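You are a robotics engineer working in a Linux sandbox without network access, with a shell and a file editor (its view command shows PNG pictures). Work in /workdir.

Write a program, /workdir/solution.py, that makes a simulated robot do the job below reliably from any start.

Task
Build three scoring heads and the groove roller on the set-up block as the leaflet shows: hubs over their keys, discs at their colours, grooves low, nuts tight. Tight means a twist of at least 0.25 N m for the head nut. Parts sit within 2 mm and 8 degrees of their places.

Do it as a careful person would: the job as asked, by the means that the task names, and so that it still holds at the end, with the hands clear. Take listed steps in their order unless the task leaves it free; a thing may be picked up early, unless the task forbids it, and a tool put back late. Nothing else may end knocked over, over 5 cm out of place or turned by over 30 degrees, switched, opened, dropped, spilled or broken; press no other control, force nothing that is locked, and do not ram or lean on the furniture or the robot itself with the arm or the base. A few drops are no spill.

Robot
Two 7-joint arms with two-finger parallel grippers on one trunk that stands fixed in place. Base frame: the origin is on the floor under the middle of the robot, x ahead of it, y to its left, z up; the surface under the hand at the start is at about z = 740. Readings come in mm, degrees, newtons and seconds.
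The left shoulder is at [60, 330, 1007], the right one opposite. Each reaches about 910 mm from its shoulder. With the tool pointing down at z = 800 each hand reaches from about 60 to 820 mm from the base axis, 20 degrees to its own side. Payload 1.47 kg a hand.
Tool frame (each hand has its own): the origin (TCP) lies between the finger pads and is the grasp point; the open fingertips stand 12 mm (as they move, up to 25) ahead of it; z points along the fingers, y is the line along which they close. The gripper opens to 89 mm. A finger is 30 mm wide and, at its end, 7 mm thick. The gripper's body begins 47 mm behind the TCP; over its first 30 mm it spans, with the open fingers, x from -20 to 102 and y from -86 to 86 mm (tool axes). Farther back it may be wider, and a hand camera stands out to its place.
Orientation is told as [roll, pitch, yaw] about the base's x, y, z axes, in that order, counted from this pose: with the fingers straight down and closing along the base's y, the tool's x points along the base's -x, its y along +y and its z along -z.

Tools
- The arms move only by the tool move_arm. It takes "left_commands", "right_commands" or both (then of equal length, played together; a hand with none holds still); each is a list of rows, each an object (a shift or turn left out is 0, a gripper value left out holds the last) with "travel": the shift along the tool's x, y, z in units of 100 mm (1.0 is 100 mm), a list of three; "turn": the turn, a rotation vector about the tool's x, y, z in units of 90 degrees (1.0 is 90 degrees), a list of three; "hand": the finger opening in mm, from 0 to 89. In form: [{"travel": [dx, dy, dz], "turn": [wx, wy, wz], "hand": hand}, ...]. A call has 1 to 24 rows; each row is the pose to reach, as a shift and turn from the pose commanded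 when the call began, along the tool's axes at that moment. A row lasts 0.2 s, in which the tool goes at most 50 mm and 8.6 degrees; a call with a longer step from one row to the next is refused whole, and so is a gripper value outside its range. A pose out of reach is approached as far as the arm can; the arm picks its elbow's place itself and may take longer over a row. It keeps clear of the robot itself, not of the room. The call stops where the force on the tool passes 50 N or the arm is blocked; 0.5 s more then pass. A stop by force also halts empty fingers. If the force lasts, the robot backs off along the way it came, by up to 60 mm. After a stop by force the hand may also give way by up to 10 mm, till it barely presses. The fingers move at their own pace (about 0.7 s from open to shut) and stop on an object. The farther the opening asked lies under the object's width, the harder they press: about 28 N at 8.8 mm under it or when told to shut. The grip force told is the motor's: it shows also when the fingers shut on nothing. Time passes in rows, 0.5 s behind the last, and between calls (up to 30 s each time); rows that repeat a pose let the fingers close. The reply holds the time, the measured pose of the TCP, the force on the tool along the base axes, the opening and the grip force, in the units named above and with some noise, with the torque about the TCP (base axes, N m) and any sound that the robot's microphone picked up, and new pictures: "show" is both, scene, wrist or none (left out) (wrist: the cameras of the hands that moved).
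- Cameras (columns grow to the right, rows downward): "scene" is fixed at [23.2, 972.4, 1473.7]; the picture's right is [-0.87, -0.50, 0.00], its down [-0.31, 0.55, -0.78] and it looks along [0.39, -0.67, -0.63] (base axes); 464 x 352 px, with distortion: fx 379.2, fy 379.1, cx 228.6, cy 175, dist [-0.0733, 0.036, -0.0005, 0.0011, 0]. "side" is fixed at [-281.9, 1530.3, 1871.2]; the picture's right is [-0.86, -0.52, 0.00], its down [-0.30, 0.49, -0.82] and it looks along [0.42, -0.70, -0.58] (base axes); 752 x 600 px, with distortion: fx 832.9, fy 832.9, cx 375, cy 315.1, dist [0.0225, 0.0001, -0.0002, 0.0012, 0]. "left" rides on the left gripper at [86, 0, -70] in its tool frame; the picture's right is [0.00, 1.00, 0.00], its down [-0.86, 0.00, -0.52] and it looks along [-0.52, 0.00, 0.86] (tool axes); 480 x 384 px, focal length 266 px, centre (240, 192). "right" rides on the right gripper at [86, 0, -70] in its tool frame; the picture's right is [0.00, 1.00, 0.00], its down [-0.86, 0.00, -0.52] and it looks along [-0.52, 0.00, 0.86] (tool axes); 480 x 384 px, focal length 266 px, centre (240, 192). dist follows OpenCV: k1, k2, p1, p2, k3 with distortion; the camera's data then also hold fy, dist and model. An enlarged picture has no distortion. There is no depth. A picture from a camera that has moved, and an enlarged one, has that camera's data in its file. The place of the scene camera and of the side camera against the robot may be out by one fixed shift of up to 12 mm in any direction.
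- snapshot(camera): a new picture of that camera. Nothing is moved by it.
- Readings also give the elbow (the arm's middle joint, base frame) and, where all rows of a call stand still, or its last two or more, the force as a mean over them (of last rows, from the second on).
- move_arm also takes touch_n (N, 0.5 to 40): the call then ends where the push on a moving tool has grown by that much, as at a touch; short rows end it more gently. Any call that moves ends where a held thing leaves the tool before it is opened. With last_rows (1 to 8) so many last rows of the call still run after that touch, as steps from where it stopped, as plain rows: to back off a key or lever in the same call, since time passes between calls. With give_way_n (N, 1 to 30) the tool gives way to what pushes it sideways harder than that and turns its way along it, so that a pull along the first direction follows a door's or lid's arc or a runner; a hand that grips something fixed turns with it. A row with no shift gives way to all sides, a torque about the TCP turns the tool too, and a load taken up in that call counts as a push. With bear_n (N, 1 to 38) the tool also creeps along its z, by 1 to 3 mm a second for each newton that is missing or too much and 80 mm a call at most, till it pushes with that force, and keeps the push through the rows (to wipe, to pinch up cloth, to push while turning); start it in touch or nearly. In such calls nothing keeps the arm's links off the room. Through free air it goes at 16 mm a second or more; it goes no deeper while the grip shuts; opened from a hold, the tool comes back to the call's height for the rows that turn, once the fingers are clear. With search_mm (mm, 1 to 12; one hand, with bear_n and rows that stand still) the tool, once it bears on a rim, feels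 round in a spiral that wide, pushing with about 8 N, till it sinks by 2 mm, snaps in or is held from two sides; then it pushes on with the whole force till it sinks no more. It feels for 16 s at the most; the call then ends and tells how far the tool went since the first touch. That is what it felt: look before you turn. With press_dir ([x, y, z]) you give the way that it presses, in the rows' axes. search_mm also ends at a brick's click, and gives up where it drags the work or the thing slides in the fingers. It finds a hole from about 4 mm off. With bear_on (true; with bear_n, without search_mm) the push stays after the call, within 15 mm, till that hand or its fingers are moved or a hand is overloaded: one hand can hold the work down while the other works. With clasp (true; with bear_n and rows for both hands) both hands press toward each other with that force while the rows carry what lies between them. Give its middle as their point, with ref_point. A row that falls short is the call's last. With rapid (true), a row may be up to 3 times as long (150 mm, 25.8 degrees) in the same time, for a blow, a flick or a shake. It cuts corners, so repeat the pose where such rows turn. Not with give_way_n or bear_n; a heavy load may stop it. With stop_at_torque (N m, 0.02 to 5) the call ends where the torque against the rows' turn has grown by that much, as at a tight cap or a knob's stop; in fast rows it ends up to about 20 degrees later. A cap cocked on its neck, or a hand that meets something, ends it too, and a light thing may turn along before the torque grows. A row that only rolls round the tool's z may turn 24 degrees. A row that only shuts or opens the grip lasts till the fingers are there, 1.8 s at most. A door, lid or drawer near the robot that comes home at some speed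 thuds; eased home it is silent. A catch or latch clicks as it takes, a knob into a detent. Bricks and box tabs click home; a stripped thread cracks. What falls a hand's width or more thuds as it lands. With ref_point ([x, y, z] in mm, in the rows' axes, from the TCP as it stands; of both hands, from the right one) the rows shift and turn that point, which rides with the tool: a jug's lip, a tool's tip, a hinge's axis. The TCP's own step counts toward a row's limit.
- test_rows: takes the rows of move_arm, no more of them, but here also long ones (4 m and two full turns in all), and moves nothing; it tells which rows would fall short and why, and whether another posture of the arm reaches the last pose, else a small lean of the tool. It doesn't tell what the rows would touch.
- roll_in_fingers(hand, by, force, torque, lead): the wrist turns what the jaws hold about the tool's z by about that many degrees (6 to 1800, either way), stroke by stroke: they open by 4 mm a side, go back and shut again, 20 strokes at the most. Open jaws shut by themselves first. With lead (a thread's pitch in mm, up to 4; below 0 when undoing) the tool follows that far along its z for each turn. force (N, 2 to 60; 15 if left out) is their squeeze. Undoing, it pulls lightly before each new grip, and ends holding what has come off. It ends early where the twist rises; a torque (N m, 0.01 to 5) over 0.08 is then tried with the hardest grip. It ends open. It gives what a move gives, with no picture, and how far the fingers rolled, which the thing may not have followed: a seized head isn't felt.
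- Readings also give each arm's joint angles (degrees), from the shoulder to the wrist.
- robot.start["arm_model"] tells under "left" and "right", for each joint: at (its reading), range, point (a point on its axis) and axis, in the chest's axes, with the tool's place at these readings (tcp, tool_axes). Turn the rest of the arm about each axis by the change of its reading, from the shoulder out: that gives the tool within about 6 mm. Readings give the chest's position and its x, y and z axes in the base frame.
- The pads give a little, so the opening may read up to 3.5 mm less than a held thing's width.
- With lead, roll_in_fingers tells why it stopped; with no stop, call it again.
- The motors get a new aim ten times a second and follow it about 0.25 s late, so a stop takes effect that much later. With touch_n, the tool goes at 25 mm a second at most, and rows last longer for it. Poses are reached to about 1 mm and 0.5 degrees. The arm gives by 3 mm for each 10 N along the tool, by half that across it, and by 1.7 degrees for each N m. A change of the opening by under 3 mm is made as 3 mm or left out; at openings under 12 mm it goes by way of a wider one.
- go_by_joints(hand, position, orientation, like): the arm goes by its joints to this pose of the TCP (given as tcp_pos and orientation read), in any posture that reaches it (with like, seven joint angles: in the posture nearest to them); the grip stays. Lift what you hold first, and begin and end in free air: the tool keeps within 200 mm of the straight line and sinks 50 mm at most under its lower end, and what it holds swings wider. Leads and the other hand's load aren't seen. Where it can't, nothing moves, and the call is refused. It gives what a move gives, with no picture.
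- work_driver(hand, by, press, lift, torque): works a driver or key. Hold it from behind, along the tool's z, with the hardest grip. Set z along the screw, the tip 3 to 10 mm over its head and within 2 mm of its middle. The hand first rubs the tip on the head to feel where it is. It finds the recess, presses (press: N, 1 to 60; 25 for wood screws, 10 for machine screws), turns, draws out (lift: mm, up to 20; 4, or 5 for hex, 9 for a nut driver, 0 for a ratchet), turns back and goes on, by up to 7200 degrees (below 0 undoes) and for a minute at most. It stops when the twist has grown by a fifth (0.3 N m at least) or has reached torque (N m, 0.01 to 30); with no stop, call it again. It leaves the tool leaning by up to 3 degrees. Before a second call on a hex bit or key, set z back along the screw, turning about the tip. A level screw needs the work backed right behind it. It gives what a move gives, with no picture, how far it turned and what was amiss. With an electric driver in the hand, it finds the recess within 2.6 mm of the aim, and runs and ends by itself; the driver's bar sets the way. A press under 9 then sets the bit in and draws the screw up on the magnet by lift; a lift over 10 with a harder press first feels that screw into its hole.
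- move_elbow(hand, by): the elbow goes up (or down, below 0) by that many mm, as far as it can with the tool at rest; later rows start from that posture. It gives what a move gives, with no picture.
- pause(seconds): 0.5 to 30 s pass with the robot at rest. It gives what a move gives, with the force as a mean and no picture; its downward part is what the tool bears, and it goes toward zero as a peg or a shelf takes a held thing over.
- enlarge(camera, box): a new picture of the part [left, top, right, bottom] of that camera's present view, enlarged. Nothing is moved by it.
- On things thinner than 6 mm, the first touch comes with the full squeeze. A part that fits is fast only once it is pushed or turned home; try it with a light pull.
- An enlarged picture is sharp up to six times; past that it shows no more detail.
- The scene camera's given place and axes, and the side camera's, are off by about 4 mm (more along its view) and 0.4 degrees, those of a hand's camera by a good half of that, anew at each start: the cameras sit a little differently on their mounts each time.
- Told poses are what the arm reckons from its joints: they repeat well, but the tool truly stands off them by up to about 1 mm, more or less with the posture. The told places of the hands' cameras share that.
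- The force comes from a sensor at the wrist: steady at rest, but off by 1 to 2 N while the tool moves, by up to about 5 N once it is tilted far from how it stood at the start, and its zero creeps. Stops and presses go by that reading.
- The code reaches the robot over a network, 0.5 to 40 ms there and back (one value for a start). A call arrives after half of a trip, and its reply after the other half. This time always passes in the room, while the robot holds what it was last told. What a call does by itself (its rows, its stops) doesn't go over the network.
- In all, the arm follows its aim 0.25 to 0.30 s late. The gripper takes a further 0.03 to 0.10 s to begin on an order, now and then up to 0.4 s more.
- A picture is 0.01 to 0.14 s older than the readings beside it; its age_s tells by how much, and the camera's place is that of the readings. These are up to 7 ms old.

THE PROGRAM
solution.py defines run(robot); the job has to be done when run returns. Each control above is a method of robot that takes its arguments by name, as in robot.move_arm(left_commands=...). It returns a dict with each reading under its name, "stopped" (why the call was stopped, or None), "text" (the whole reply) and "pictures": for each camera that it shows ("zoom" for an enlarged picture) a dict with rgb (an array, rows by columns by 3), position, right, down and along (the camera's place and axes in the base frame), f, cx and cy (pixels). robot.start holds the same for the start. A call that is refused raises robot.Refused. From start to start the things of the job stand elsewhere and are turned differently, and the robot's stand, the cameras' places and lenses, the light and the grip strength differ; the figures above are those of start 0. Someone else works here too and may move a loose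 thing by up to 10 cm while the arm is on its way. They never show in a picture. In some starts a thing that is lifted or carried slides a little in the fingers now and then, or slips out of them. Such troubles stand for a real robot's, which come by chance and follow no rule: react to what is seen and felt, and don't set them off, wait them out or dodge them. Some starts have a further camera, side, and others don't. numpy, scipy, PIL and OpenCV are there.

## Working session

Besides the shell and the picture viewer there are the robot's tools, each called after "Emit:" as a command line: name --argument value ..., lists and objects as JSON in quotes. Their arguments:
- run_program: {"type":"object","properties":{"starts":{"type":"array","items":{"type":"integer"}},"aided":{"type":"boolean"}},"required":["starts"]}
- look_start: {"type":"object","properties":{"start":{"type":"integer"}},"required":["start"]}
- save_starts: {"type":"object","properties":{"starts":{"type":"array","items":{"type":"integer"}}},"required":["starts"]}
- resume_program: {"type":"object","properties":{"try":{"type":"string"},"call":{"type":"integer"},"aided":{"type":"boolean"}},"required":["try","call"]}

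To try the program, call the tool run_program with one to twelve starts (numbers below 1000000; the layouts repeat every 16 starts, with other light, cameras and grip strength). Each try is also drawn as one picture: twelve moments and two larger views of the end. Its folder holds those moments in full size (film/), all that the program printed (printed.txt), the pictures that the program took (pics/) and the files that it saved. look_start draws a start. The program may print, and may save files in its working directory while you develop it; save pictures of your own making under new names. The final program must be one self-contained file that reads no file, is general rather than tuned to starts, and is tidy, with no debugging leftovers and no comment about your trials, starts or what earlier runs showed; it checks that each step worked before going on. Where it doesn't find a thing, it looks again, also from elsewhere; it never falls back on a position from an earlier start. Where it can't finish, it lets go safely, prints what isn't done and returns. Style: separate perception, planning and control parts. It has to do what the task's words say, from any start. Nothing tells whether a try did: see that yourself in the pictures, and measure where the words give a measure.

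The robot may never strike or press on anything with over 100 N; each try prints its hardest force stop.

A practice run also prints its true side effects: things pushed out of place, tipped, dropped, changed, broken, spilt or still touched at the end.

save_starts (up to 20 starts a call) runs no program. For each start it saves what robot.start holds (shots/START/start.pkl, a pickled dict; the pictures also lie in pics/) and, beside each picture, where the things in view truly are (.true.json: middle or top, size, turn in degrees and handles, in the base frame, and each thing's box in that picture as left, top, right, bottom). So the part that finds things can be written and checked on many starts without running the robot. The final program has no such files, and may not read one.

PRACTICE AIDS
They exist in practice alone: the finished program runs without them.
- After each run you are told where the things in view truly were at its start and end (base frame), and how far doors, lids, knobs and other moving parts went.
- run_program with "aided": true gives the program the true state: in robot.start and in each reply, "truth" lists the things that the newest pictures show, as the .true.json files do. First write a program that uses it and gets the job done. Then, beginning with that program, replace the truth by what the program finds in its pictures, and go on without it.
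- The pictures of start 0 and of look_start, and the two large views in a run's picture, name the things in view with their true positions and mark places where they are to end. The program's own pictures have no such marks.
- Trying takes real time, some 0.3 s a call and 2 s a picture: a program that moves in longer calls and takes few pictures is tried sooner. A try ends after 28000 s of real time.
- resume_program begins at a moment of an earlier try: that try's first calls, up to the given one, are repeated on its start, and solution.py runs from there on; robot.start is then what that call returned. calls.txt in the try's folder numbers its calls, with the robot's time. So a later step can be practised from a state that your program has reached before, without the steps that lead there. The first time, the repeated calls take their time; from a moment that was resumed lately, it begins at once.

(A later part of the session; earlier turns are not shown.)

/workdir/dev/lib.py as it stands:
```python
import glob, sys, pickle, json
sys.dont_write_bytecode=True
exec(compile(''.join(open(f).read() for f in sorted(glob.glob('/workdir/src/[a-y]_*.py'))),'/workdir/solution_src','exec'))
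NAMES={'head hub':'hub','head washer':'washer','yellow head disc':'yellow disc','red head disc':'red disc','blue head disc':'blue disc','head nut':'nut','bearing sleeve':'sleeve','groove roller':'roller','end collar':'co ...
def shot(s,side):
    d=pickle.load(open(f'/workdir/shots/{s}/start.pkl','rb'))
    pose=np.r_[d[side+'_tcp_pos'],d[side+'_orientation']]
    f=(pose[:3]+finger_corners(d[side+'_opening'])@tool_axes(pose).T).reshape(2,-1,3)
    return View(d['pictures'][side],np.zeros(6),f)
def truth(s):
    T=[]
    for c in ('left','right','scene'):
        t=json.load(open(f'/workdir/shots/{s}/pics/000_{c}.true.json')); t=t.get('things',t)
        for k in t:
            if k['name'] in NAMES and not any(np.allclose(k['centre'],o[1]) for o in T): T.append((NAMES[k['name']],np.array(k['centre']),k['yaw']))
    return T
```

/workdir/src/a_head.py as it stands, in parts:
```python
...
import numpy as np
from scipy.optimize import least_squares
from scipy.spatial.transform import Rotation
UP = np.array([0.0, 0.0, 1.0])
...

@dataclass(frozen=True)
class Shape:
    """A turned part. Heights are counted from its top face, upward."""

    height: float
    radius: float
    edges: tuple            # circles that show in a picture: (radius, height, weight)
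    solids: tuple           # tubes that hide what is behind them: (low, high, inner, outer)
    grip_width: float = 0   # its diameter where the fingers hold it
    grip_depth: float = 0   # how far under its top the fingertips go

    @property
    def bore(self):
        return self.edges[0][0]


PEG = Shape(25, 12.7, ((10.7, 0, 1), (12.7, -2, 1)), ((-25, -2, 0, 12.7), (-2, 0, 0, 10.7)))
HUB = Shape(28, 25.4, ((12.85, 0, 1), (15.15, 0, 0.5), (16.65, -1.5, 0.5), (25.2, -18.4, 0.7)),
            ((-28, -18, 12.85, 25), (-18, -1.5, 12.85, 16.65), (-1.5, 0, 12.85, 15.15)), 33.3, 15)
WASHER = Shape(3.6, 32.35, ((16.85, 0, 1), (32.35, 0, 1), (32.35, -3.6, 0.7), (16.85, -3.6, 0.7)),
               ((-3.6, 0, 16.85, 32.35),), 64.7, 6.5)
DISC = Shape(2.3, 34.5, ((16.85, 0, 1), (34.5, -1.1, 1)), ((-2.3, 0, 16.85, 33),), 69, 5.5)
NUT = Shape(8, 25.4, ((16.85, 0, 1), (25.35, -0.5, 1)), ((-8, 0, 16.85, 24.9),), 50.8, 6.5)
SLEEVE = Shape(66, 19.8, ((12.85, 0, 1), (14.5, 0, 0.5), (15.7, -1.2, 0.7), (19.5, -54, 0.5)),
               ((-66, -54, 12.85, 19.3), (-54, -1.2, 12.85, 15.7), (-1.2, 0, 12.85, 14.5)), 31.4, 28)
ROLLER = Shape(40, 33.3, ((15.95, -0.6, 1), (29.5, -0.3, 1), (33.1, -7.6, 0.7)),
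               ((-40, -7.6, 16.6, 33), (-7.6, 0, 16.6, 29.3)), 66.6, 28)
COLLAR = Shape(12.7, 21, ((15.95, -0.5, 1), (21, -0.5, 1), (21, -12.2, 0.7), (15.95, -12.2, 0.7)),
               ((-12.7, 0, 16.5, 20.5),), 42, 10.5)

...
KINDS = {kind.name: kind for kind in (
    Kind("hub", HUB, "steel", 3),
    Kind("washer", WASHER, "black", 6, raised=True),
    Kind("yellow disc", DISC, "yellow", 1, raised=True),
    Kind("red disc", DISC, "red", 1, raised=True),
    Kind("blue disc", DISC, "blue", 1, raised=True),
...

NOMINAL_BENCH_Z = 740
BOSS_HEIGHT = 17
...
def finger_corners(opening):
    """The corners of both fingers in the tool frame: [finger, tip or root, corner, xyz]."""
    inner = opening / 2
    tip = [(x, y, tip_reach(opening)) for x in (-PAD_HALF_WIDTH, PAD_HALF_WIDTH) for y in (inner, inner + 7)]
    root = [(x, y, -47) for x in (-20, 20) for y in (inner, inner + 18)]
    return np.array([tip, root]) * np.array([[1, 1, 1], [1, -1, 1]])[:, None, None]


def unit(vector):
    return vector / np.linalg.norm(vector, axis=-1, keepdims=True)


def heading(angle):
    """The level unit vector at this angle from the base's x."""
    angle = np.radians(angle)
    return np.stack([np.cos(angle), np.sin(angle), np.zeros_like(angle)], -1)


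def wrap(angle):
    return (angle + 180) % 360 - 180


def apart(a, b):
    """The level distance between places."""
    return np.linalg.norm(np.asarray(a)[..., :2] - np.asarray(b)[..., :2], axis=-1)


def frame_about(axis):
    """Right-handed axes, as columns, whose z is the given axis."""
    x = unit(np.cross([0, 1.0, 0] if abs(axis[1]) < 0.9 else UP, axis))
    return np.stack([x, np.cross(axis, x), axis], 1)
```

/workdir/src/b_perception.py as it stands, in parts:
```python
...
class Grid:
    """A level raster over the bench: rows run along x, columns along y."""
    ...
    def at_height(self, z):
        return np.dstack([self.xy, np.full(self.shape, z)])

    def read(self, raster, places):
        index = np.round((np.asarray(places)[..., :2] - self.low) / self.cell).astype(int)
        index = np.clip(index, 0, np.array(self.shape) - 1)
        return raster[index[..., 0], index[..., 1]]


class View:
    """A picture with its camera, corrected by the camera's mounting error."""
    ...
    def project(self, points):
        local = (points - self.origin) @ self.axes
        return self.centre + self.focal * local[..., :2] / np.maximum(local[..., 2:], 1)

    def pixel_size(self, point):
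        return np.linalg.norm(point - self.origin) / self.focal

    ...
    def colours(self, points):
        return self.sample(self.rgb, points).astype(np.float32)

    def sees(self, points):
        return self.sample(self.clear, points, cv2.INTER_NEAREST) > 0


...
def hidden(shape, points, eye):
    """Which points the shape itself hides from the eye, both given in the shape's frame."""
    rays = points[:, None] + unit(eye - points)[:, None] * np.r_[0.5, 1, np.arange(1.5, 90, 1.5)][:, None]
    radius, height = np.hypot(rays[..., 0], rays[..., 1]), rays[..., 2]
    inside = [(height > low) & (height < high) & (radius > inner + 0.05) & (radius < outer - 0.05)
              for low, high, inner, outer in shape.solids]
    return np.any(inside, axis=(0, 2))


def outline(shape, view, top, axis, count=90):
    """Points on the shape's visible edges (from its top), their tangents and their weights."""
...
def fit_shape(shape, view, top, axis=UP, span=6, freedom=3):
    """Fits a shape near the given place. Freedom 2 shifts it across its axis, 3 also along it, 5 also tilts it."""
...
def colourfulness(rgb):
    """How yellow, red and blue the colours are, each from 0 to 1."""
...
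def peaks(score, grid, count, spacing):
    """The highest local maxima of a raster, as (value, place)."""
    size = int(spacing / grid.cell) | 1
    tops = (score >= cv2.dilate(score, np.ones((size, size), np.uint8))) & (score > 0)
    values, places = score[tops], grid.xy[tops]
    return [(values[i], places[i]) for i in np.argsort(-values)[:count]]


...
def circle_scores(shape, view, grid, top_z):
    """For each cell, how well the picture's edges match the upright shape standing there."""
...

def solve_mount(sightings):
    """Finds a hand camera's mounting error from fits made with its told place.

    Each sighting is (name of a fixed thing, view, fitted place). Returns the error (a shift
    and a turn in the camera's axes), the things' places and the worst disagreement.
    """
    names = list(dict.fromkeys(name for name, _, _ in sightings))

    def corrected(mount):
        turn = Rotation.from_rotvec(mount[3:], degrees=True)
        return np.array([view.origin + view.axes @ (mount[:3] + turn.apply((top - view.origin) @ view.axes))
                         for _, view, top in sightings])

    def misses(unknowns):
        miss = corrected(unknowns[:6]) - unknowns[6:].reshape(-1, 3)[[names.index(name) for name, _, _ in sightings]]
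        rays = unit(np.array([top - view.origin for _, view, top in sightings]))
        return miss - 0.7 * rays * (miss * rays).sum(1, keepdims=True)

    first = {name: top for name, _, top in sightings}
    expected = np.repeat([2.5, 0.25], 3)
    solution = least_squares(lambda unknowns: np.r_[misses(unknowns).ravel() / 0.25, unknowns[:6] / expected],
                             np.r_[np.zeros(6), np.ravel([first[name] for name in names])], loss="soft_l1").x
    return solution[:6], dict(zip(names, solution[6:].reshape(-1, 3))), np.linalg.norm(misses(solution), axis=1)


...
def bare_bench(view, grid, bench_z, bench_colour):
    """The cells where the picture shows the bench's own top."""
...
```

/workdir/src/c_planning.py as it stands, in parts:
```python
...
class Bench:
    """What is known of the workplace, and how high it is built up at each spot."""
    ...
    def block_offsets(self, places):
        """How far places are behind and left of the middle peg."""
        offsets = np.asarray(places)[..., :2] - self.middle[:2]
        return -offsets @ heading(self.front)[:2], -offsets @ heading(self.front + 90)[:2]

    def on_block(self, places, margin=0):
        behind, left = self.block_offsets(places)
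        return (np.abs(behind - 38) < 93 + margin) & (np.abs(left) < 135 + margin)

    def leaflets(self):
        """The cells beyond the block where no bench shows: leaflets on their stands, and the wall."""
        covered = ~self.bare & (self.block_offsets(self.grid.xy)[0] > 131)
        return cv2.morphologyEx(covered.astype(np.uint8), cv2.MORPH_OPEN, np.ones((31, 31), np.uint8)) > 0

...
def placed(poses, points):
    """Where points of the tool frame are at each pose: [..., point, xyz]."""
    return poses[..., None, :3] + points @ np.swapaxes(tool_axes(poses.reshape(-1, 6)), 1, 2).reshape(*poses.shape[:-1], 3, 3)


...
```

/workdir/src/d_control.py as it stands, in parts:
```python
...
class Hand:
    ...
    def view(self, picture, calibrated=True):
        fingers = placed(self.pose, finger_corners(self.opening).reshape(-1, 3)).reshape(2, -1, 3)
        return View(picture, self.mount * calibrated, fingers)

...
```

Emit:
run_program --starts '[1,13,24,26,31,36]' --aided true

```text
start 1: the program ran to its end; ended at 18 s after 32 calls; force stops 0; side effects: none; picture: runs/012_start1/film.png
truly, at the start (base frame, mm): head hub middle [533.0, -4.0, 754.0], turned -87.0 degrees; head washer middle [536.0, 592.0, 759.0], turned -91.0 degrees; yellow head disc middle [730.0, 492.0, 758.0], turned -91.0 degrees; head washer middle [534.0, 494.0, 759.0], turned -91.0 degrees; head hub middle [553.0, -144.0, 754.0], turned -159.0 degrees; head washer middle [533.0, 396.0, 759.0], turned -91.0 degrees; red head disc middle [729.0, 394.0, 758.0], turned -21.0 degrees; head washer middle [634.0, 591.0, 759.0], turned -91.0 degrees; head hub middle [528.0, -232.0, 754.0], turned -70.0 degrees; head washer middle [632.0, 493.0, 759.0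], turned -91.0 degrees; blue head disc middle [732.0, 590.0, 758.0], turned 49.0 degrees; head washer middle [631.0, 395.0, 759.0], turned -91.0 degrees; bearing sleeve middle [538.0, 113.0, 773.0], turned 39.0 degrees; groove roller middle [742.0, -158.0, 760.0], turned -75.0 degrees; end collar middle [861.0, -213.0, 746.0], turned -82.0 degrees; head nut middle [645.0, -42.0, 761.0], turned -90.0 degrees
truly, at the end (base frame, mm): head hub middle [533.0, -4.0, 754.0], turned -87.0 degrees; head washer middle [536.0, 592.0, 759.0], turned -91.0 degrees; yellow head disc middle [730.0, 492.0, 758.0], turned -91.0 degrees; head washer middle [534.0, 494.0, 759.0], turned -91.0 degrees; head hub middle [553.0, -144.0, 754.0], turned -159.0 degrees; head washer middle [533.0, 396.0, 759.0], turned -91.0 degrees; red head disc middle [729.0, 394.0, 758.0], turned -21.0 degrees; head washer middle [634.0, 591.0, 759.0], turned -91.0 degrees; head hub middle [528.0, -232.0, 754.0], turned -70.0 degrees; head washer middle [632.0, 493.0, 759.0], turned -91.0 degrees; blue head disc middle [732.0, 590.0, 758.0], turned 49.0 degrees; head washer middle [631.0, 395.0, 759.0], turned -91.0 degrees; bearing sleeve middle [538.0, 113.0, 773.0], turned 39.0 degrees; groove roller middle [742.0, -158.0, 760.0], turned -75.0 degrees; end collar middle [861.0, -213.0, 746.0], turned -82.0 degrees; head nut middle [645.0, -42.0, 761.0], turned -90.0 degrees
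left [548. 440. 961.   0.   0.  35.] [-0.2  0.  -0.1 -0.1  0.   0.1] [  50.4   15.   -68.6  110.3   15.5   65.  -168.6] [[ -13.    6.    0.  111.    0.   63. -157.]]
left [656. 443. 961.   0.   0.  33.] [-0.   0.2 -0.3  0.3 -0.1 -0. ] [  24.7   36.7  -50.6   80.1   28.1   76.3 -173.8] [[ -11.   27.    0.   81.    0.   72. -158.]]
left [535. 166. 961.   0.   0.   4.] [-0.  -0.3  0.8 -0.3 -0.1 -0.1] [  65.3    9.5  -49.   110.     8.2   63.8 -163.4] [[  19.    7.    0.  110.    0.   63. -157.]]
right [ 537. -245.  961.    0.    0.  -13.] [-0.2  0.5 -0.1  0.1  0.   0.1] [ 115.1  -15.   -99.5  113.8  -16.3   64.5 -145. ] [[  10.    3.    0.  114.    0.   63. -157.]]
right [ 708. -199.  946.    0.  -10.   -6.] [ 0.2 -1.1 -0.5  0.  -0.1 -0.2] [ 155.9  -44.4 -124.2   77.5  -43.1   69.  -139.9] [[  12.   32.    0.   80.   -4.   59. -160.]]
right [535. -89. 961.   0.   0.  -1.] [-0.1 -0.1  0.1  0.   0.1  0.2] [ 148.5  -28.3 -109.7  101.2  -28.1   70.9 -132.6] [[  27.   12.    0.  103.    0.   65. -152.]]

start 13: the program ran to its end; ended at 19 s after 30 calls; force stops 0; side effects: none; picture: runs/012_start13/film.png
truly, at the start (base frame, mm): head hub middle [521.0, 22.0, 754.0], turned -11.0 degrees; head washer middle [511.0, 616.0, 759.0], turned -91.0 degrees; yellow head disc middle [705.0, 515.0, 758.0], turned -91.0 degrees; head washer middle [509.0, 518.0, 759.0], turned -91.0 degrees; head hub middle [520.0, -110.0, 754.0], turned -157.0 degrees; head washer middle [508.0, 420.0, 759.0], turned -91.0 degrees; red head disc middle [704.0, 417.0, 758.0], turned -21.0 degrees; head washer middle [609.0, 614.0, 759.0], turned -91.0 degrees; head hub middle [520.0, -236.0, 754.0], turned -178.0 degrees; head washer middle [607.0, 516.0, 759.0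], turned -91.0 degrees; blue head disc middle [707.0, 613.0, 758.0], turned 49.0 degrees; head washer middle [606.0, 418.0, 759.0], turned -91.0 degrees; bearing sleeve middle [531.0, 253.0, 773.0], turned 39.0 degrees; groove roller middle [751.0, -61.0, 760.0], turned -28.0 degrees; end collar middle [872.0, -192.0, 746.0], turned -63.0 degrees; head nut middle [657.0, -6.0, 761.0], turned -95.0 degrees
truly, at the end (base frame, mm): head hub middle [521.0, 22.0, 754.0], turned -11.0 degrees; head washer middle [511.0, 616.0, 759.0], turned -91.0 degrees; yellow head disc middle [705.0, 515.0, 758.0], turned -91.0 degrees; head washer middle [509.0, 518.0, 759.0], turned -91.0 degrees; head hub middle [520.0, -110.0, 754.0], turned -157.0 degrees; head washer middle [508.0, 420.0, 759.0], turned -91.0 degrees; red head disc middle [704.0, 417.0, 758.0], turned -21.0 degrees; head washer middle [609.0, 614.0, 759.0], turned -91.0 degrees; head hub middle [520.0, -236.0, 754.0], turned -178.0 degrees; head washer middle [607.0, 516.0, 759.0], turned -91.0 degrees; blue head disc middle [707.0, 613.0, 758.0], turned 49.0 degrees; head washer middle [606.0, 418.0, 759.0], turned -91.0 degrees; bearing sleeve middle [531.0, 253.0, 773.0], turned 39.0 degrees; groove roller middle [751.0, -61.0, 760.0], turned -28.0 degrees; end collar middle [872.0, -192.0, 746.0], turned -63.0 degrees; head nut middle [657.0, -6.0, 761.0], turned -95.0 degrees
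left [549. 485. 961.   0.   0.  40.] [-0.1  0.1 -0.3  0.   0.2 -0.1] [  40.5   18.4  -64.9  106.7   18.2   66.5 -170.6] [[ -18.    9.    0.  107.    0.   64. -157.]]
left [657. 488. 961.   0.   0.  37.] [-0.1 -0.4  0.7  0.  -0.4 -0.1] [  19.9   39.8  -52.4   76.3   31.1   78.2 -174.8] [[ -15.   30.    0.   77.    0.   73. -158.]]
left [534. 210. 961.   0.   0.   9.] [ 0.6 -0.5  0.9  0.   0.1  0.2] [  58.     5.9  -45.3  112.8    4.7   63.3 -160.6] [[  14.    4.    0.  113.    0.   63. -157.]]
right [ 534. -201.  961.    0.    0.   -8.] [ 0.2 -0.3 -0.7 -0.2  0.1  0.1] [  49.3    5.5  -35.3  112.6    3.4   63.1 -159.9] [[  15.    4.    0.  113.   -0.   63. -157.]]
right [ 706. -156.  946.    0.  -10.   -2.] [-0.5  0.7  0.6  0.3  0.3 -0.1] [  37.    36.8  -30.4   76.3   17.4   62.1 -171.3] [[  16.   33.    0.   77.   -4.   60. -160.]]
right [533. -38. 961.   0.   0.  -2.] [ 0.1 -0.4 -0.8 -0.2 -0.6  0.3] [  57.    18.4  -29.1   97.1    9.1   66.5 -152.8] [[  32.   17.    0.   96.   -0.   67. -146.]]

start 24: the program ran to its end; ended at 18 s after 31 calls; force stops 0; side effects: none; picture: runs/012_start24/film.png
truly, at the start (base frame, mm): head hub middle [505.0, 19.0, 754.0], turned 162.0 degrees; head washer middle [494.0, 624.0, 759.0], turned -89.0 degrees; yellow head disc middle [691.0, 528.0, 758.0], turned -89.0 degrees; head washer middle [495.0, 526.0, 759.0], turned -89.0 degrees; head hub middle [470.0, -85.0, 754.0], turned -63.0 degrees; head washer middle [496.0, 428.0, 759.0], turned -89.0 degrees; red head disc middle [692.0, 430.0, 758.0], turned -19.0 degrees; head washer middle [592.0, 625.0, 759.0], turned -89.0 degrees; head hub middle [483.0, -237.0, 754.0], turned -115.0 degrees; head washer middle [593.0, 527.0, 759.0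], turned -89.0 degrees; blue head disc middle [690.0, 626.0, 758.0], turned 51.0 degrees; head washer middle [594.0, 429.0, 759.0], turned -89.0 degrees; bearing sleeve middle [797.0, -150.0, 773.0], turned -133.0 degrees; groove roller middle [733.0, -45.0, 760.0], turned -12.0 degrees; end collar middle [722.0, -138.0, 746.0], turned -168.0 degrees; head nut middle [617.0, 18.0, 761.0], turned -88.0 degrees
truly, at the end (base frame, mm): head hub middle [505.0, 19.0, 754.0], turned 162.0 degrees; head washer middle [494.0, 624.0, 759.0], turned -89.0 degrees; yellow head disc middle [691.0, 528.0, 758.0], turned -89.0 degrees; head washer middle [495.0, 526.0, 759.0], turned -89.0 degrees; head hub middle [470.0, -85.0, 754.0], turned -63.0 degrees; head washer middle [496.0, 428.0, 759.0], turned -89.0 degrees; red head disc middle [692.0, 430.0, 758.0], turned -19.0 degrees; head washer middle [592.0, 625.0, 759.0], turned -89.0 degrees; head hub middle [483.0, -237.0, 754.0], turned -115.0 degrees; head washer middle [593.0, 527.0, 759.0], turned -89.0 degrees; blue head disc middle [690.0, 626.0, 758.0], turned 51.0 degrees; head washer middle [594.0, 429.0, 759.0], turned -89.0 degrees; bearing sleeve middle [797.0, -150.0, 773.0], turned -133.0 degrees; groove roller middle [733.0, -45.0, 760.0], turned -12.0 degrees; end collar middle [722.0, -138.0, 746.0], turned -168.0 degrees; head nut middle [617.0, 18.0, 761.0], turned -88.0 degrees
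left [501. 480. 961.   0.   0.  42.] [ 0.1  0.4  0.2 -0.1 -0.1 -0.1] [  18.3   -0.6  -37.   118.4   -0.3   61.9 -157. ] [[ -19.   -0.    0.  118.   -0.   62. -157.]]
left [608. 484. 961.   0.   0.  38.] [-0.6 -0.2 -0.8  0.1  0.1  0.1] [  12.1   22.4  -33.5   92.8   13.    68.8 -166. ] [[ -16.   19.    0.   93.   -0.   68. -158.]]
left [484. 208. 961.   0.   0.   7.] [ 0.5 -0.5  0.3  0.  -0.1  0.2] [  32.7   -5.2  -16.1  123.4   -1.6   61.5 -155.3] [[  16.   -5.    0.  123.   -0.   61. -157.]]
right [ 484. -206.  961.    0.    0.   -7.] [ 0.1 -0.5  0.1  0.1  0.  -0.1] [  61.3   -6.8  -43.6  123.3   -5.2   61.8 -152.8] [[  16.   -5.    0.  123.    0.   61. -157.]]
right [ 694. -156.  961.    0.    0.   -7.] [-0.5  0.5 -0.3  0.1  0.  -0. ] [  35.4   45.1  -36.8   59.7   25.4   82.4 -169.3] [[  15.   41.    0.   60.   -0.   79. -158.]]
right [483. -44. 961.   0.   0.   0.] [-0.3 -0.  -0.8 -0.2 -0.1 -0.1] [  70.5   10.2  -38.9  108.2    6.8   64.  -151. ] [[  34.    8.    0.  108.    0.   64. -146.]]

start 26: the program ran to its end; ended at 28 s after 35 calls; force stops 0; side effects: none; picture: runs/012_start26/film.png
truly, at the start (base frame, mm): head hub middle [486.0, -88.0, 754.0], turned -148.0 degrees; head washer middle [481.0, 439.0, 759.0], turned -81.0 degrees; yellow head disc middle [690.0, 373.0, 758.0], turned -81.0 degrees; head washer middle [496.0, 342.0, 759.0], turned -81.0 degrees; head hub middle [470.0, -225.0, 754.0], turned 145.0 degrees; head washer middle [512.0, 245.0, 759.0], turned -81.0 degrees; red head disc middle [705.0, 276.0, 758.0], turned -11.0 degrees; head washer middle [578.0, 454.0, 759.0], turned -81.0 degrees; head hub middle [499.0, -321.0, 754.0], turned -169.0 degrees; head washer middle [593.0, 358.0, 759.0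], turned -81.0 degrees; blue head disc middle [674.0, 470.0, 758.0], turned 59.0 degrees; head washer middle [609.0, 261.0, 759.0], turned -81.0 degrees; bearing sleeve middle [582.0, -378.0, 773.0], turned -166.0 degrees; groove roller middle [719.0, -195.0, 760.0], turned -83.0 degrees; end collar middle [834.0, -344.0, 746.0], turned 9.0 degrees; head nut middle [585.0, -120.0, 761.0], turned -90.0 degrees
truly, at the end (base frame, mm): head hub middle [486.0, -88.0, 754.0], turned -148.0 degrees; head washer middle [481.0, 439.0, 759.0], turned -81.0 degrees; yellow head disc middle [690.0, 373.0, 758.0], turned -81.0 degrees; head washer middle [496.0, 342.0, 759.0], turned -81.0 degrees; head hub middle [470.0, -225.0, 754.0], turned 145.0 degrees; head washer middle [512.0, 245.0, 759.0], turned -81.0 degrees; red head disc middle [705.0, 276.0, 758.0], turned -11.0 degrees; head washer middle [578.0, 454.0, 759.0], turned -81.0 degrees; head hub middle [499.0, -321.0, 754.0], turned -169.0 degrees; head washer middle [593.0, 358.0, 759.0], turned -81.0 degrees; blue head disc middle [674.0, 470.0, 758.0], turned 59.0 degrees; head washer middle [609.0, 261.0, 759.0], turned -81.0 degrees; bearing sleeve middle [582.0, -378.0, 773.0], turned -166.0 degrees; groove roller middle [719.0, -195.0, 760.0], turned -83.0 degrees; end collar middle [834.0, -344.0, 746.0], turned 9.0 degrees; head nut middle [585.0, -120.0, 761.0], turned -90.0 degrees
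left [490. 348. 961.   0.   0.  26.] [ 0.1  0.4  0.  -0.2 -0.2 -0.1] [  14.1   -7.5  -15.9  125.8   -2.2   61.2 -155.2] [[  -2.   -7.    0.  126.    0.   61. -157.]]
left [599. 349. 961.   0.   0.  25.] [-0.3  0.3 -0.6  0.   0.3 -0.1] [  12.2   14.2  -15.9  100.7    4.3   65.9 -160.6] [[  -2.   14.    0.  101.    0.   66. -157.]]
left [483.  66. 961.   0.   0.   2.] [ 0.7 -1.1 -0.8  0.4 -0.2  0.2] [  30.3    6.2    2.   110.6   -0.8   63.3 -145.1] [[  32.    6.    0.  111.    0.   63. -146.]]
right [ 489. -334.  961.    0.    0.  -24.] [-0.4  0.3  0.2 -0.2 -0.1 -0.2] [ -12.7   -7.5   11.8  126.     1.5   61.4 -157.8] [[  -1.   -7.    0.  126.    0.   61. -157.]]
right [ 697. -290.  961.    0.    0.  -19.] [0.8 0.5 0.2 0.2 0.3 0.2] [  -5.2   35.9   13.4   68.5   -7.7   76.6 -154.1] [[   4.   35.    0.   69.    0.   76. -158.]]
right [ 483. -187.  961.    0.    0.   -4.] [-0.4 -0.1 -1.  -0.2 -0.3 -0.3] [  -3.5   -4.3   21.8  122.7    1.4   61.2 -157.8] [[  19.   -4.    0.  122.    0.   62. -157.]]

start 31: the program ran to its end; ended at 18 s after 31 calls; force stops 0; side effects: none; picture: runs/012_start31/film.png
truly, at the start (base frame, mm): head hub middle [533.0, 25.0, 754.0], turned 105.0 degrees; head washer middle [527.0, 631.0, 759.0], turned -88.0 degrees; yellow head disc middle [726.0, 538.0, 758.0], turned -88.0 degrees; head washer middle [530.0, 533.0, 759.0], turned -88.0 degrees; head hub middle [545.0, -73.0, 754.0], turned -105.0 degrees; head washer middle [533.0, 435.0, 759.0], turned -88.0 degrees; red head disc middle [729.0, 440.0, 758.0], turned -18.0 degrees; head washer middle [625.0, 634.0, 759.0], turned -88.0 degrees; head hub middle [518.0, -231.0, 754.0], turned -92.0 degrees; head washer middle [628.0, 536.0, 759.0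], turned -88.0 degrees; blue head disc middle [723.0, 636.0, 758.0], turned 52.0 degrees; head washer middle [631.0, 438.0, 759.0], turned -88.0 degrees; bearing sleeve middle [904.0, -154.0, 773.0], turned 131.0 degrees; groove roller middle [783.0, -56.0, 760.0], turned 2.0 degrees; end collar middle [731.0, -180.0, 746.0], turned -119.0 degrees; head nut middle [622.0, 28.0, 761.0], turned -87.0 degrees
truly, at the end (base frame, mm): head hub middle [533.0, 25.0, 754.0], turned 105.0 degrees; head washer middle [527.0, 631.0, 759.0], turned -88.0 degrees; yellow head disc middle [726.0, 538.0, 758.0], turned -88.0 degrees; head washer middle [530.0, 533.0, 759.0], turned -88.0 degrees; head hub middle [545.0, -73.0, 754.0], turned -105.0 degrees; head washer middle [533.0, 435.0, 759.0], turned -88.0 degrees; red head disc middle [729.0, 440.0, 758.0], turned -18.0 degrees; head washer middle [625.0, 634.0, 759.0], turned -88.0 degrees; head hub middle [518.0, -231.0, 754.0], turned -92.0 degrees; head washer middle [628.0, 536.0, 759.0], turned -88.0 degrees; blue head disc middle [723.0, 636.0, 758.0], turned 52.0 degrees; head washer middle [631.0, 438.0, 759.0], turned -88.0 degrees; bearing sleeve middle [904.0, -154.0, 773.0], turned 131.0 degrees; groove roller middle [783.0, -56.0, 760.0], turned 2.0 degrees; end collar middle [731.0, -180.0, 746.0], turned -119.0 degrees; head nut middle [622.0, 28.0, 761.0], turned -87.0 degrees
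left [551. 487. 961.   0.   0.  40.] [-0.2  0.3 -0.4  0.   0.  -0.2] [  36.1   16.6  -59.7  106.4   15.7   65.8 -168.9] [[ -18.    9.    0.  107.   -0.   64. -157.]]
left [659. 490. 961.   0.   0.  37.] [ 0.5 -0.3 -0.2 -0.1  0.1  0.2] [  17.1   39.6  -49.    74.8   29.4   78.5 -173.5] [[ -15.   30.    0.   76.   -0.   73. -158.]]
left [536. 211. 961.   0.   0.   9.] [-0.8  0.7  0.3  0.1  0.1 -0.1] [  56.7    5.8  -44.3  112.8    4.5   63.3 -160.7] [[  14.    4.    0.  113.   -0.   63. -157.]]
right [ 536. -199.  961.    0.    0.   -7.] [ 0.6 -0.3  0.4 -0.1  0.2  0.1] [  81.    13.5  -70.5  111.5   14.1   64.7 -167.9] [[  15.    5.    0.  112.   -0.   63. -157.]]
right [ 708. -154.  946.    0.  -10.   -2.] [-0.9  0.1  0.4  0.  -0.2  0.1] [  43.9   40.1  -41.2   75.7   25.4   63.4 -175.5] [[  16.   34.    0.   76.   -4.   61. -160.]]
right [535. -36. 961.   0.   0.  -2.] [ 0.3  0.3 -0.4  0.3  0.  -0.3] [  66.6   22.   -41.5   95.5   15.8   68.3 -156.6] [[  32.   17.    0.   96.   -0.   67. -146.]]

start 36: the program ran to its end; ended at 19 s after 31 calls; force stops 0; side effects: none; picture: runs/012_start36/film.png
truly, at the start (base frame, mm): head hub middle [467.0, 21.0, 754.0], turned -35.0 degrees; head washer middle [471.0, 532.0, 759.0], turned -92.0 degrees; yellow head disc middle [662.0, 426.0, 758.0], turned -92.0 degrees; head washer middle [467.0, 434.0, 759.0], turned -92.0 degrees; head hub middle [470.0, -214.0, 754.0], turned 117.0 degrees; head washer middle [462.0, 336.0, 759.0], turned -92.0 degrees; red head disc middle [658.0, 328.0, 758.0], turned -22.0 degrees; head washer middle [569.0, 528.0, 759.0], turned -92.0 degrees; head hub middle [475.0, -316.0, 754.0], turned -175.0 degrees; head washer middle [564.0, 430.0, 759.0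], turned -92.0 degrees; blue head disc middle [666.0, 524.0, 758.0], turned 48.0 degrees; head washer middle [560.0, 332.0, 759.0], turned -92.0 degrees; bearing sleeve middle [672.0, -71.0, 773.0], turned -93.0 degrees; groove roller middle [692.0, -181.0, 760.0], turned -103.0 degrees; end collar middle [816.0, -168.0, 746.0], turned -140.0 degrees; head nut middle [595.0, -92.0, 761.0], turned -90.0 degrees
truly, at the end (base frame, mm): head hub middle [467.0, 21.0, 754.0], turned -35.0 degrees; head washer middle [471.0, 532.0, 759.0], turned -92.0 degrees; yellow head disc middle [662.0, 426.0, 758.0], turned -92.0 degrees; head washer middle [467.0, 434.0, 759.0], turned -92.0 degrees; head hub middle [470.0, -214.0, 754.0], turned 117.0 degrees; head washer middle [462.0, 336.0, 759.0], turned -92.0 degrees; red head disc middle [658.0, 328.0, 758.0], turned -22.0 degrees; head washer middle [569.0, 528.0, 759.0], turned -92.0 degrees; head hub middle [475.0, -316.0, 754.0], turned -175.0 degrees; head washer middle [564.0, 430.0, 759.0], turned -92.0 degrees; blue head disc middle [666.0, 524.0, 758.0], turned 48.0 degrees; head washer middle [560.0, 332.0, 759.0], turned -92.0 degrees; bearing sleeve middle [672.0, -71.0, 773.0], turned -93.0 degrees; groove roller middle [692.0, -181.0, 760.0], turned -103.0 degrees; end collar middle [816.0, -168.0, 746.0], turned -140.0 degrees; head nut middle [595.0, -92.0, 761.0], turned -90.0 degrees
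left [493. 394. 961.   0.   0.  31.] [-0.1  0.3  0.2  0.1  0.1  0.1] [   6.2   -5.6  -14.2  123.9   -1.6   61.7 -155.6] [[  -8.   -6.    0.  124.    0.   61. -157.]]
left [602. 396. 961.   0.   0.  29.] [ 0.  -0.9 -0.6 -0.2  0.   0.1] [   5.    15.1  -13.5   99.4    4.    65.9 -160.1] [[  -7.   15.    0.   99.    0.   66. -158.]]
left [483. 118. 961.   0.   0.   2.] [-0.4  1.  -0.6  0.1  0.  -0.4] [  22.5    1.     4.1  116.9   -0.2   62.2 -151.8] [[  27.    1.    0.  117.    0.   62. -151.]]
right [ 486. -289.  961.    0.    0.  -18.] [-0.   0.3 -0.2 -0.2  0.   0.2] [  82.1  -23.6  -69.1  124.9  -24.3   66.2 -137.3] [[   6.   -7.    0.  126.    0.   61. -157.]]
right [ 695. -243.  961.    0.    0.  -14.] [ 0.2 -1.   0.6  0.  -0.1 -0.2] [ 156.4  -47.4 -124.3   66.   -37.8   83.9 -139.8] [[   8.   36.    0.   68.    0.   76. -158.]]
right [ 483. -141.  961.    0.    0.    1.] [-0.4  0.3  0.1  0.1  0.  -0. ] [ 115.1  -18.5  -84.5  118.2  -20.4   65.1 -141.4] [[  24.   -1.    0.  119.    0.   62. -157.]]
```

```bash
cd /workdir && cat >> dev/lib.py <<'EOF'
def gathered():
    for f in sorted(glob.glob('/workdir/runs/01[0-2]_*/gather.pkl')): yield f.split('/')[3],pickle.load(open(f,'rb'))
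def vw(pic,pose,opening=89,mount=np.zeros(6)):
    return View(pic,mount,placed(pose,finger_corners(opening).reshape(-1,3)).reshape(2,-1,3))
def sheet(ims,cols,path='/tmp/a.png',scale=1):
    ims=[cv2.resize(i,None,fx=scale,fy=scale,interpolation=cv2.INTER_AREA) for i in ims]
    ims+= [0*ims[0]]*(-len(ims)%cols)
    cv2.imwrite(path,np.vstack([np.hstack(ims[i:i+cols]) for i in range(0,len(ims),cols)])[:,:,::-1])
def drawn(shape,v,f,text=''):
    im=v.rgb.copy()
    for u in v.project(f.top+outline(shape,v,f.top,f.axis)[0]): cv2.circle(im,tuple(np.round(u).astype(int).tolist()),1,(255,255,0),-1)
    cv2.putText(im,text,(4,26),0,.9,(255,255,255),2); return im
EOF
cat > /tmp/t3.py <<'EOF'
exec(open('/workdir/dev/lib.py').read())
import collections
K=['hub','washer','red disc','nut','sleeve','roller','collar']
Q=collections.defaultdict(list); ims=collections.defaultdict(list)
for name,g in gathered():
    for d in g['data']:
        for n,top,yaw,pic in d['zooms']:
            v=vw(pic,d['pose']); n0='red disc' if 'disc' in n else n
            for k in K:
                kk=KINDS[k]; z=740+kk.shape.height+17*kk.raised
                p=v.origin+(top-v.origin)*(z-v.origin[2])/(top[2]-v.origin[2])
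                f=fit_shape(kk.shape,v,p,span=8)
                f2=fit_shape(kk.shape,v,p,span=8,freedom=2)
                Q[n0,k].append((f.quality,f.top[2]-z,f2.quality))
                if k==n0: ims[k].append((f.quality,drawn(kk.shape,v,f,'%.2f %.0f'%(f.quality,f.top[2]-z))))
print('rows true; q3 (|dz|<12) / q2')
for n in K:
    s=''
    for k in K:
        a=np.array(Q[n,k]); q=a[:,0]*(abs(a[:,1])<12)
        s+= '  [%.2f %.2f|%.2f %.2f]'%(q.min(),np.median(q),a[:,2].min(),np.median(a[:,2])) if k==n else '  %.2f|%.2f'%(q.max(),a[:,2].max())
    print('%-9s'%n,len(a),s,np.percentile(np.array(Q[n,n])[:,1],[0,10,50,90,100]).round(1))
sheet([im for k in K for q,im in sorted(ims[k],key=lambda t:t[0])[:3]+ims[k][:1]],7,scale=.5)
EOF
python3 /tmp/t3.py
```

```text
rows true; q3 (|dz|<12) / q2
hub       40   [0.55 0.65|0.34 0.60]  0.43|0.42  0.50|0.48  0.38|0.33  0.51|0.43  0.40|0.38  0.45|0.36 [-3.5 -2.9 -0.5  2.8  5.1]
washer    17   0.55|0.39  [0.58 0.67|0.41 0.61]  0.59|0.54  0.48|0.47  0.47|0.38  0.62|0.55  0.33|0.27 [-6.6 -5.  -0.9  2.1  3.1]
red disc  46   0.54|0.45  0.50|0.51  [0.56 0.98|0.47 0.71]  0.54|0.52  0.42|0.40  0.48|0.46  0.35|0.31 [-3.7 -2.1  0.6  4.5  5.1]
nut       8   0.34|0.35  0.43|0.42  0.55|0.55  [0.80 0.85|0.42 0.73]  0.30|0.25  0.47|0.46  0.22|0.21 [-4.2 -3.  -1.7  1.5  2.5]
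sleeve    9   0.31|0.32  0.32|0.32  0.40|0.32  0.48|0.47  [0.68 0.78|0.36 0.61]  0.34|0.28  0.52|0.52 [-4.3 -4.2 -2.3  1.9  3.3]
roller    14   0.36|0.36  0.47|0.41  0.58|0.46  0.45|0.43  0.42|0.31  [0.61 0.72|0.43 0.60]  0.25|0.22 [-4.7 -4.4 -1.6  0.8  2.4]
collar    10   0.34|0.31  0.22|0.22  0.24|0.21  0.29|0.24  0.52|0.49  0.22|0.19  [0.90 0.92|0.55 0.89] [-4.1 -3.6 -1.8  1.1  1.2]
```

View /tmp/a.png

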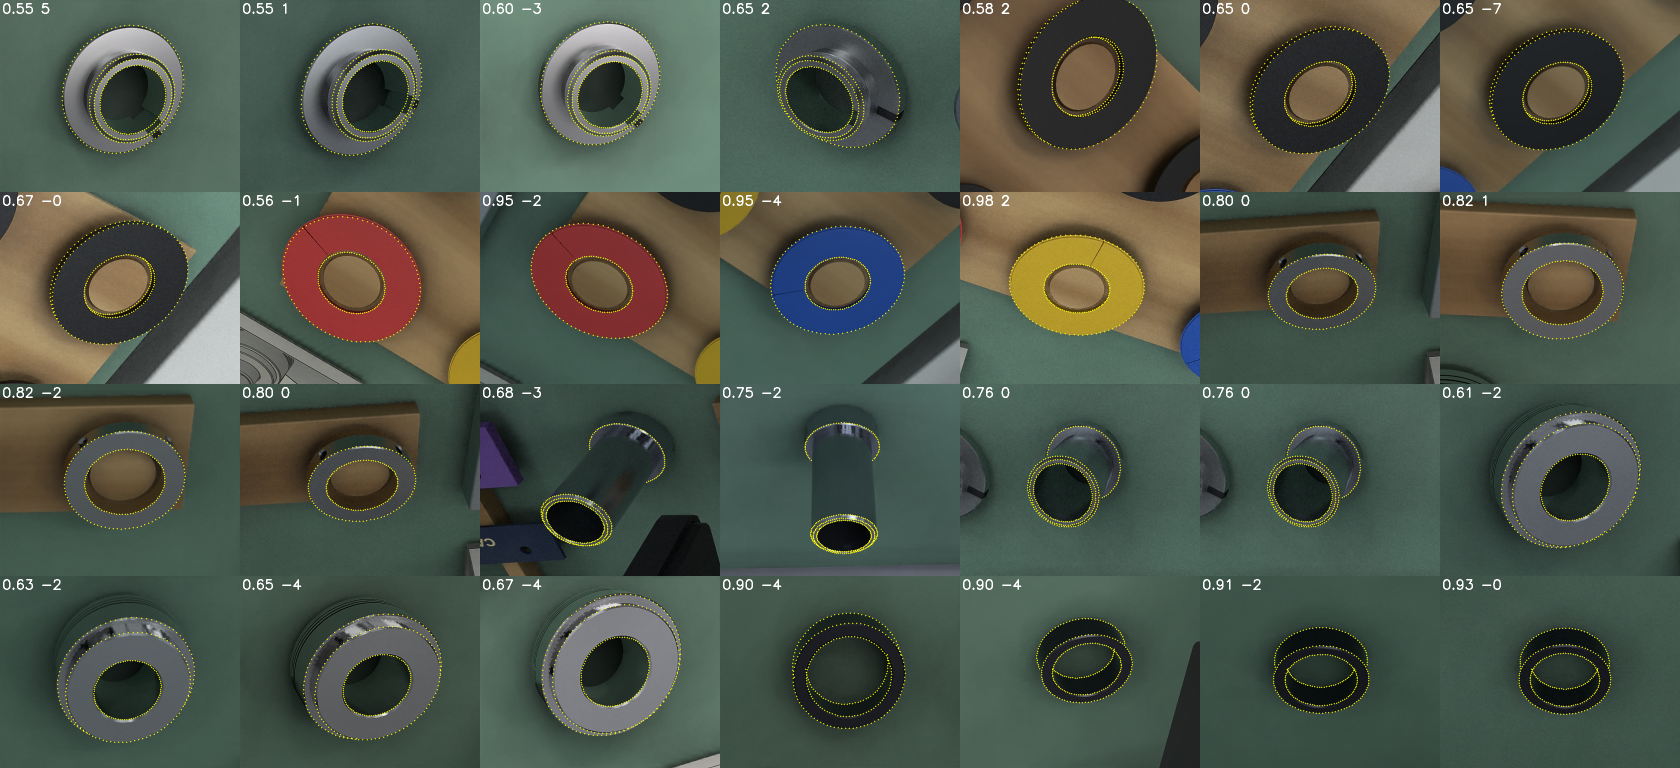

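```bash
cd /workdir && python3 - <<'EOF'
p='src/a_head.py'; s=open(p).read()
s=s.replace("""    grip_depth: float = 0   # how far under its top the fingertips go
""","""    grip_depth: float = 0   # how far under its top the fingertips go
    matt: bool = False      # so dull that only its silhouette shows
""")
s=s.replace("((-3.6, 0, 16.85, 32.35),), 64.7, 6.5)","((-3.6, 0, 16.85, 32.35),), 64.7, 6.5, matt=True)")
s=s.replace("((-12.7, 0, 16.5, 20.5),), 42, 10.5)","((-12.7, 0, 16.5, 20.5),), 42, 10.5)")
s=s.replace("((16.85, 0, 1), (32.35, 0, 1), (32.35, -3.6, 0.7), (16.85, -3.6, 0.7))","((16.85, 0, 1), (32.35, 0, 1), (32.35, -3.6, 1), (16.85, -3.6, 0.5))")
open(p,'w').write(s)
p='src/b_perception.py'; s=open(p).read()
s=s.replace("""    rays = points[:, None] + unit(eye - points)[:, None] * np.r_[0.5, 1, np.arange(1.5, 90, 1.5)][:, None]
""","""    steps = np.r_[-1 if shape.matt else 0.25, 0.5, 1, np.arange(1.5, 90, 1.5)]
    rays = points[:, None] + unit(eye - points)[:, None] * steps[:, None]
""")
s=s.replace('''    def pixel_size(self, point):''','''    def along_sight(self, point, z):
        """The place at height z that shows where the point does."""
        return self.origin + (point - self.origin) * (z - self.origin[2]) / (point[2] - self.origin[2])

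    def pixel_size(self, point):''')
s=s.replace('''def solve_mount(sightings):''','''def likely_places(view, grid, bench_z, kinds):
    """Where a wide picture may show upright parts of these kinds: their tops, likeliest first."""
    found = []
    for shape, top_z in {(kind.shape, kind.laid_out_top(bench_z)) for kind in kinds}:
        found += [(score, np.r_[place, top_z]) for score, place in peaks(circle_scores(shape, view, grid, top_z), grid, 14, 30)]
    return [top for score, top in sorted(found, key=lambda item: -item[0]) if score > 0.36]


def face_colour(view, top):
    """The colour of the disc whose middle this is, or None if there is no disc."""
    face = top + 26 * heading(np.arange(0, 360, 10))
    amounts = {name: np.percentile(amount, 30) for name, amount in colourfulness(view.colours(face)).items()}
    name = max(amounts, key=amounts.get)
    return name if amounts[name] > 0.12 else None


def identify(view, place, supports):
    """Which upright part an enlarged picture shows near a place: (kind, fit), or None."""
    colour = face_colour(view, view.along_sight(place, max(supports)))
    best = None
    for kind in KINDS.values():
        if kind.colour == colour:
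            tops = np.array(supports) + kind.shape.height
            fit = fit_shape(kind.shape, view, view.along_sight(place, tops.max() if kind.raised else tops.min()), span=12)
            if fit.quality > (best[1].quality if best else 0.52) and np.abs(tops - fit.top[2]).min() < 9:
                best = kind, fit
    return best


def keyway_direction(view, fit):
    """The way a hub's keyway points, from the notch in its rim and the black mark on its flange.

    Returns the direction as a vector, and how clearly it beats any other.
    """
    frame = frame_about(fit.axis)
    directions = heading(np.arange(360))
    darkness = np.zeros(360)
    for radii, height, half_width, weight in (((13.5, 14.1, 14.7), 0, 15, 1), ((20, 22, 24), -18, 5, 1.5)):
        points = np.concatenate([radius * directions + height * UP for radius in radii])
        shown = ~hidden(HUB, points, (view.origin - fit.top) @ frame) & view.sees(fit.top + points @ frame.T)
        brightness = np.log(view.colours(fit.top + points @ frame.T).sum(1) + 30).reshape(len(radii), 360)
        shown = minimum_filter1d(shown.reshape(len(radii), 360), 2 * half_width + 11, mode="wrap")
        inside = uniform_filter1d(brightness, 2 * half_width + 1, mode="wrap")
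        beside = [np.roll(uniform_filter1d(brightness, 5, mode="wrap"), side * (half_width + 3), 1) for side in (-1, 1)]
        darkness += weight * ((np.minimum(*beside) - inside) * shown).mean(0)
    best = darkness.argmax()
    offsets = wrap(np.arange(360) - best)
    crest = np.maximum(darkness - 0.6 * darkness[best], 1e-9) * (np.abs(offsets) < 12)
    return frame @ heading(best + np.average(offsets, weights=crest)), darkness[best] - darkness[np.abs(offsets) > 25].max()


def solve_mount(sightings):''')
open(p,'w').write(s)
p='src/a_head.py'; s=open(p).read()
a=s.index('@dataclass(frozen=True)\nclass Kind'); b=s.index('NOMINAL_BENCH_Z = 740')
s=s[:a]+'''@dataclass(frozen=True)
class Kind:
    name: str
    shape: Shape
    count: int
    raised: bool = False    # laid out on a wooden boss, not on the bare bench
    colour: str = None

    def laid_out_top(self, bench_z):
        return bench_z + BOSS_HEIGHT * self.raised + self.shape.height


COLOURS = ("yellow", "red", "blue")
KINDS = {kind.name: kind for kind in (
    Kind("hub", HUB, 3),
    Kind("washer", WASHER, 6, raised=True),
    *(Kind(f"{colour} disc", DISC, 1, raised=True, colour=colour) for colour in COLOURS),
    Kind("nut", NUT, 3, raised=True),
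    Kind("sleeve", SLEEVE, 1),
    Kind("roller", ROLLER, 1),
    Kind("collar", COLLAR, 1),
)}

'''+s[b:]
s=s.replace("from scipy.optimize","from scipy.ndimage import minimum_filter1d, uniform_filter1d\nfrom scipy.optimize")
open(p,'w').write(s)
EOF
cat > /tmp/t4.py <<'EOF'
exec(open('/workdir/dev/lib.py').read())
import collections
Q=collections.defaultdict(list); E=[]; ims=[]
for name,g in gathered():
    for d in g['data']:
        for n,top,yaw,pic in d['zooms']:
            v=vw(pic,d['pose']); r=identify(v,top,(740,757))
            if r is None or r[0].name!=n: print('wrong',name,n,r); continue
            Q[n].append(r[1].quality)
            if n=='hub':
                k,c=keyway_direction(v,r[1]); E.append((wrap(np.degrees(np.arctan2(k[1],k[0]))-yaw+90),c))
    b=Bench(); b.middle=g['middle']; col={}
    for d in g['data'][2:3]+g['data'][5:6]:
        v=vw(d['pic'],d['pose']); be,le=b.block_offsets(b.grid.xy); P=b.grid.at_height(740)[(be>-190)&(be<-70)&(le<130)&(le>-400)]
        col[d['side']]=np.median(v.colours(P[v.sees(P)]),0)
    for d in g['data']:
        v=vw(d['pic'],d['pose']); b.bare|=bare_bench(v,b.grid,740,col[d['side']])
    im=np.dstack([b.leaflets()*255,b.bare*160,b.on_block(b.grid.xy)*255]).astype(np.uint8); ims.append(im[::-1,::-1][40:320,50:570])
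    lf=b.leaflets(); nf=0; seen=set(); 
    for d in g['data']:
        v=vw(d['pic'],d['pose']); grid=Grid(v.origin[:2]-[100,420],v.origin[:2]+[520,420],1.5); done=[]
        for t in likely_places(v,grid,740,KINDS.values()):
            if b.grid.read(lf,t) or b.on_block(t) or b.block_offsets(t)[0]<-215 or b.block_offsets(t)[1]<-520 or any(apart(v.along_sight(t,o[2]),o)<30 for o in done): continue
            done.append(t); m=[xy for xy,(n,z,y) in g['T'].items() if apart(v.along_sight(t,z),xy)<10]
            if m: seen.add(m[0])
            else: nf+=1
    print(name,'false+2nuts',nf,'missed',[(n,xy) for xy,(n,z,y) in g['T'].items() if xy not in seen],{k:c.tolist() for k,c in col.items()})
for n,q in Q.items(): print(n,np.percentile(q,[0,10,50]).round(2))
print(np.array(sorted(E,key=lambda e:e[1])).round(2).T)
sheet(ims,3)
EOF
python3 /tmp/t4.py
```

```text
010_start2 false+2nuts 14 missed [] {'left': [72.0, 96.0, 86.0], 'right': [71.0, 92.0, 82.0]}
011_start7 false+2nuts 20 missed [('collar', (893.0, -242.0))] {'left': [102.0, 128.0, 109.0], 'right': [99.0, 126.0, 111.0]}
012_start1 false+2nuts 12 missed [] {'left': [70.0, 89.0, 77.0], 'right': [74.0, 98.0, 87.0]}
012_start13 false+2nuts 12 missed [] {'left': [76.0, 106.0, 96.0], 'right': [84.0, 105.0, 93.0]}
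012_start24 false+2nuts 9 missed [] {'left': [69.0, 91.0, 79.0], 'right': [92.0, 115.0, 100.0]}
012_start26 false+2nuts 11 missed [] {'left': [55.0, 74.0, 67.0], 'right': [76.0, 99.0, 89.0]}
012_start31 false+2nuts 11 missed [] {'left': [92.0, 116.0, 105.0], 'right': [100.0, 130.0, 123.0]}
012_start36 false+2nuts 16 missed [] {'left': [77.0, 93.0, 78.0], 'right': [91.0, 116.0, 101.0]}
washer [0.64 0.67 0.74]
yellow disc [0.97 0.97 0.99]
red disc [0.56 0.95 0.97]
blue disc [0.95 0.96 0.98]
hub [0.55 0.62 0.65]
sleeve [0.68 0.74 0.78]
collar [0.9  0.9  0.92]
nut [0.8  0.81 0.85]
roller [0.61 0.64 0.72]
[[ 0.6  -0.67 -0.42  0.07 -0.32  0.39 -0.45  0.19  0.38 -0.82 -0.14  0.35
  -0.39 -1.15 -0.23  0.87  1.2  -0.24 -0.21 -1.12  0.37 -0.4  -0.64  0.63
  -0.96 -0.33  0.08 -0.12  0.16 -0.73 -0.74 -0.15 -0.52  1.05 -0.32 -0.53
  -1.19 -0.38 -0.83  0.14]
 [ 0.69  0.72  0.77  1.06  1.09  1.19  1.22  1.23  1.3   1.31  1.33  1.33
   1.53  1.55  1.56  1.57  1.58  1.67  1.67  1.71  1.73  1.78  1.8   1.85
   1.86  1.89  1.92  1.93  1.95  1.99  2.    2.07  2.1   2.12  2.18  2.21
   2.29  2.39  2.5   2.52]]
```

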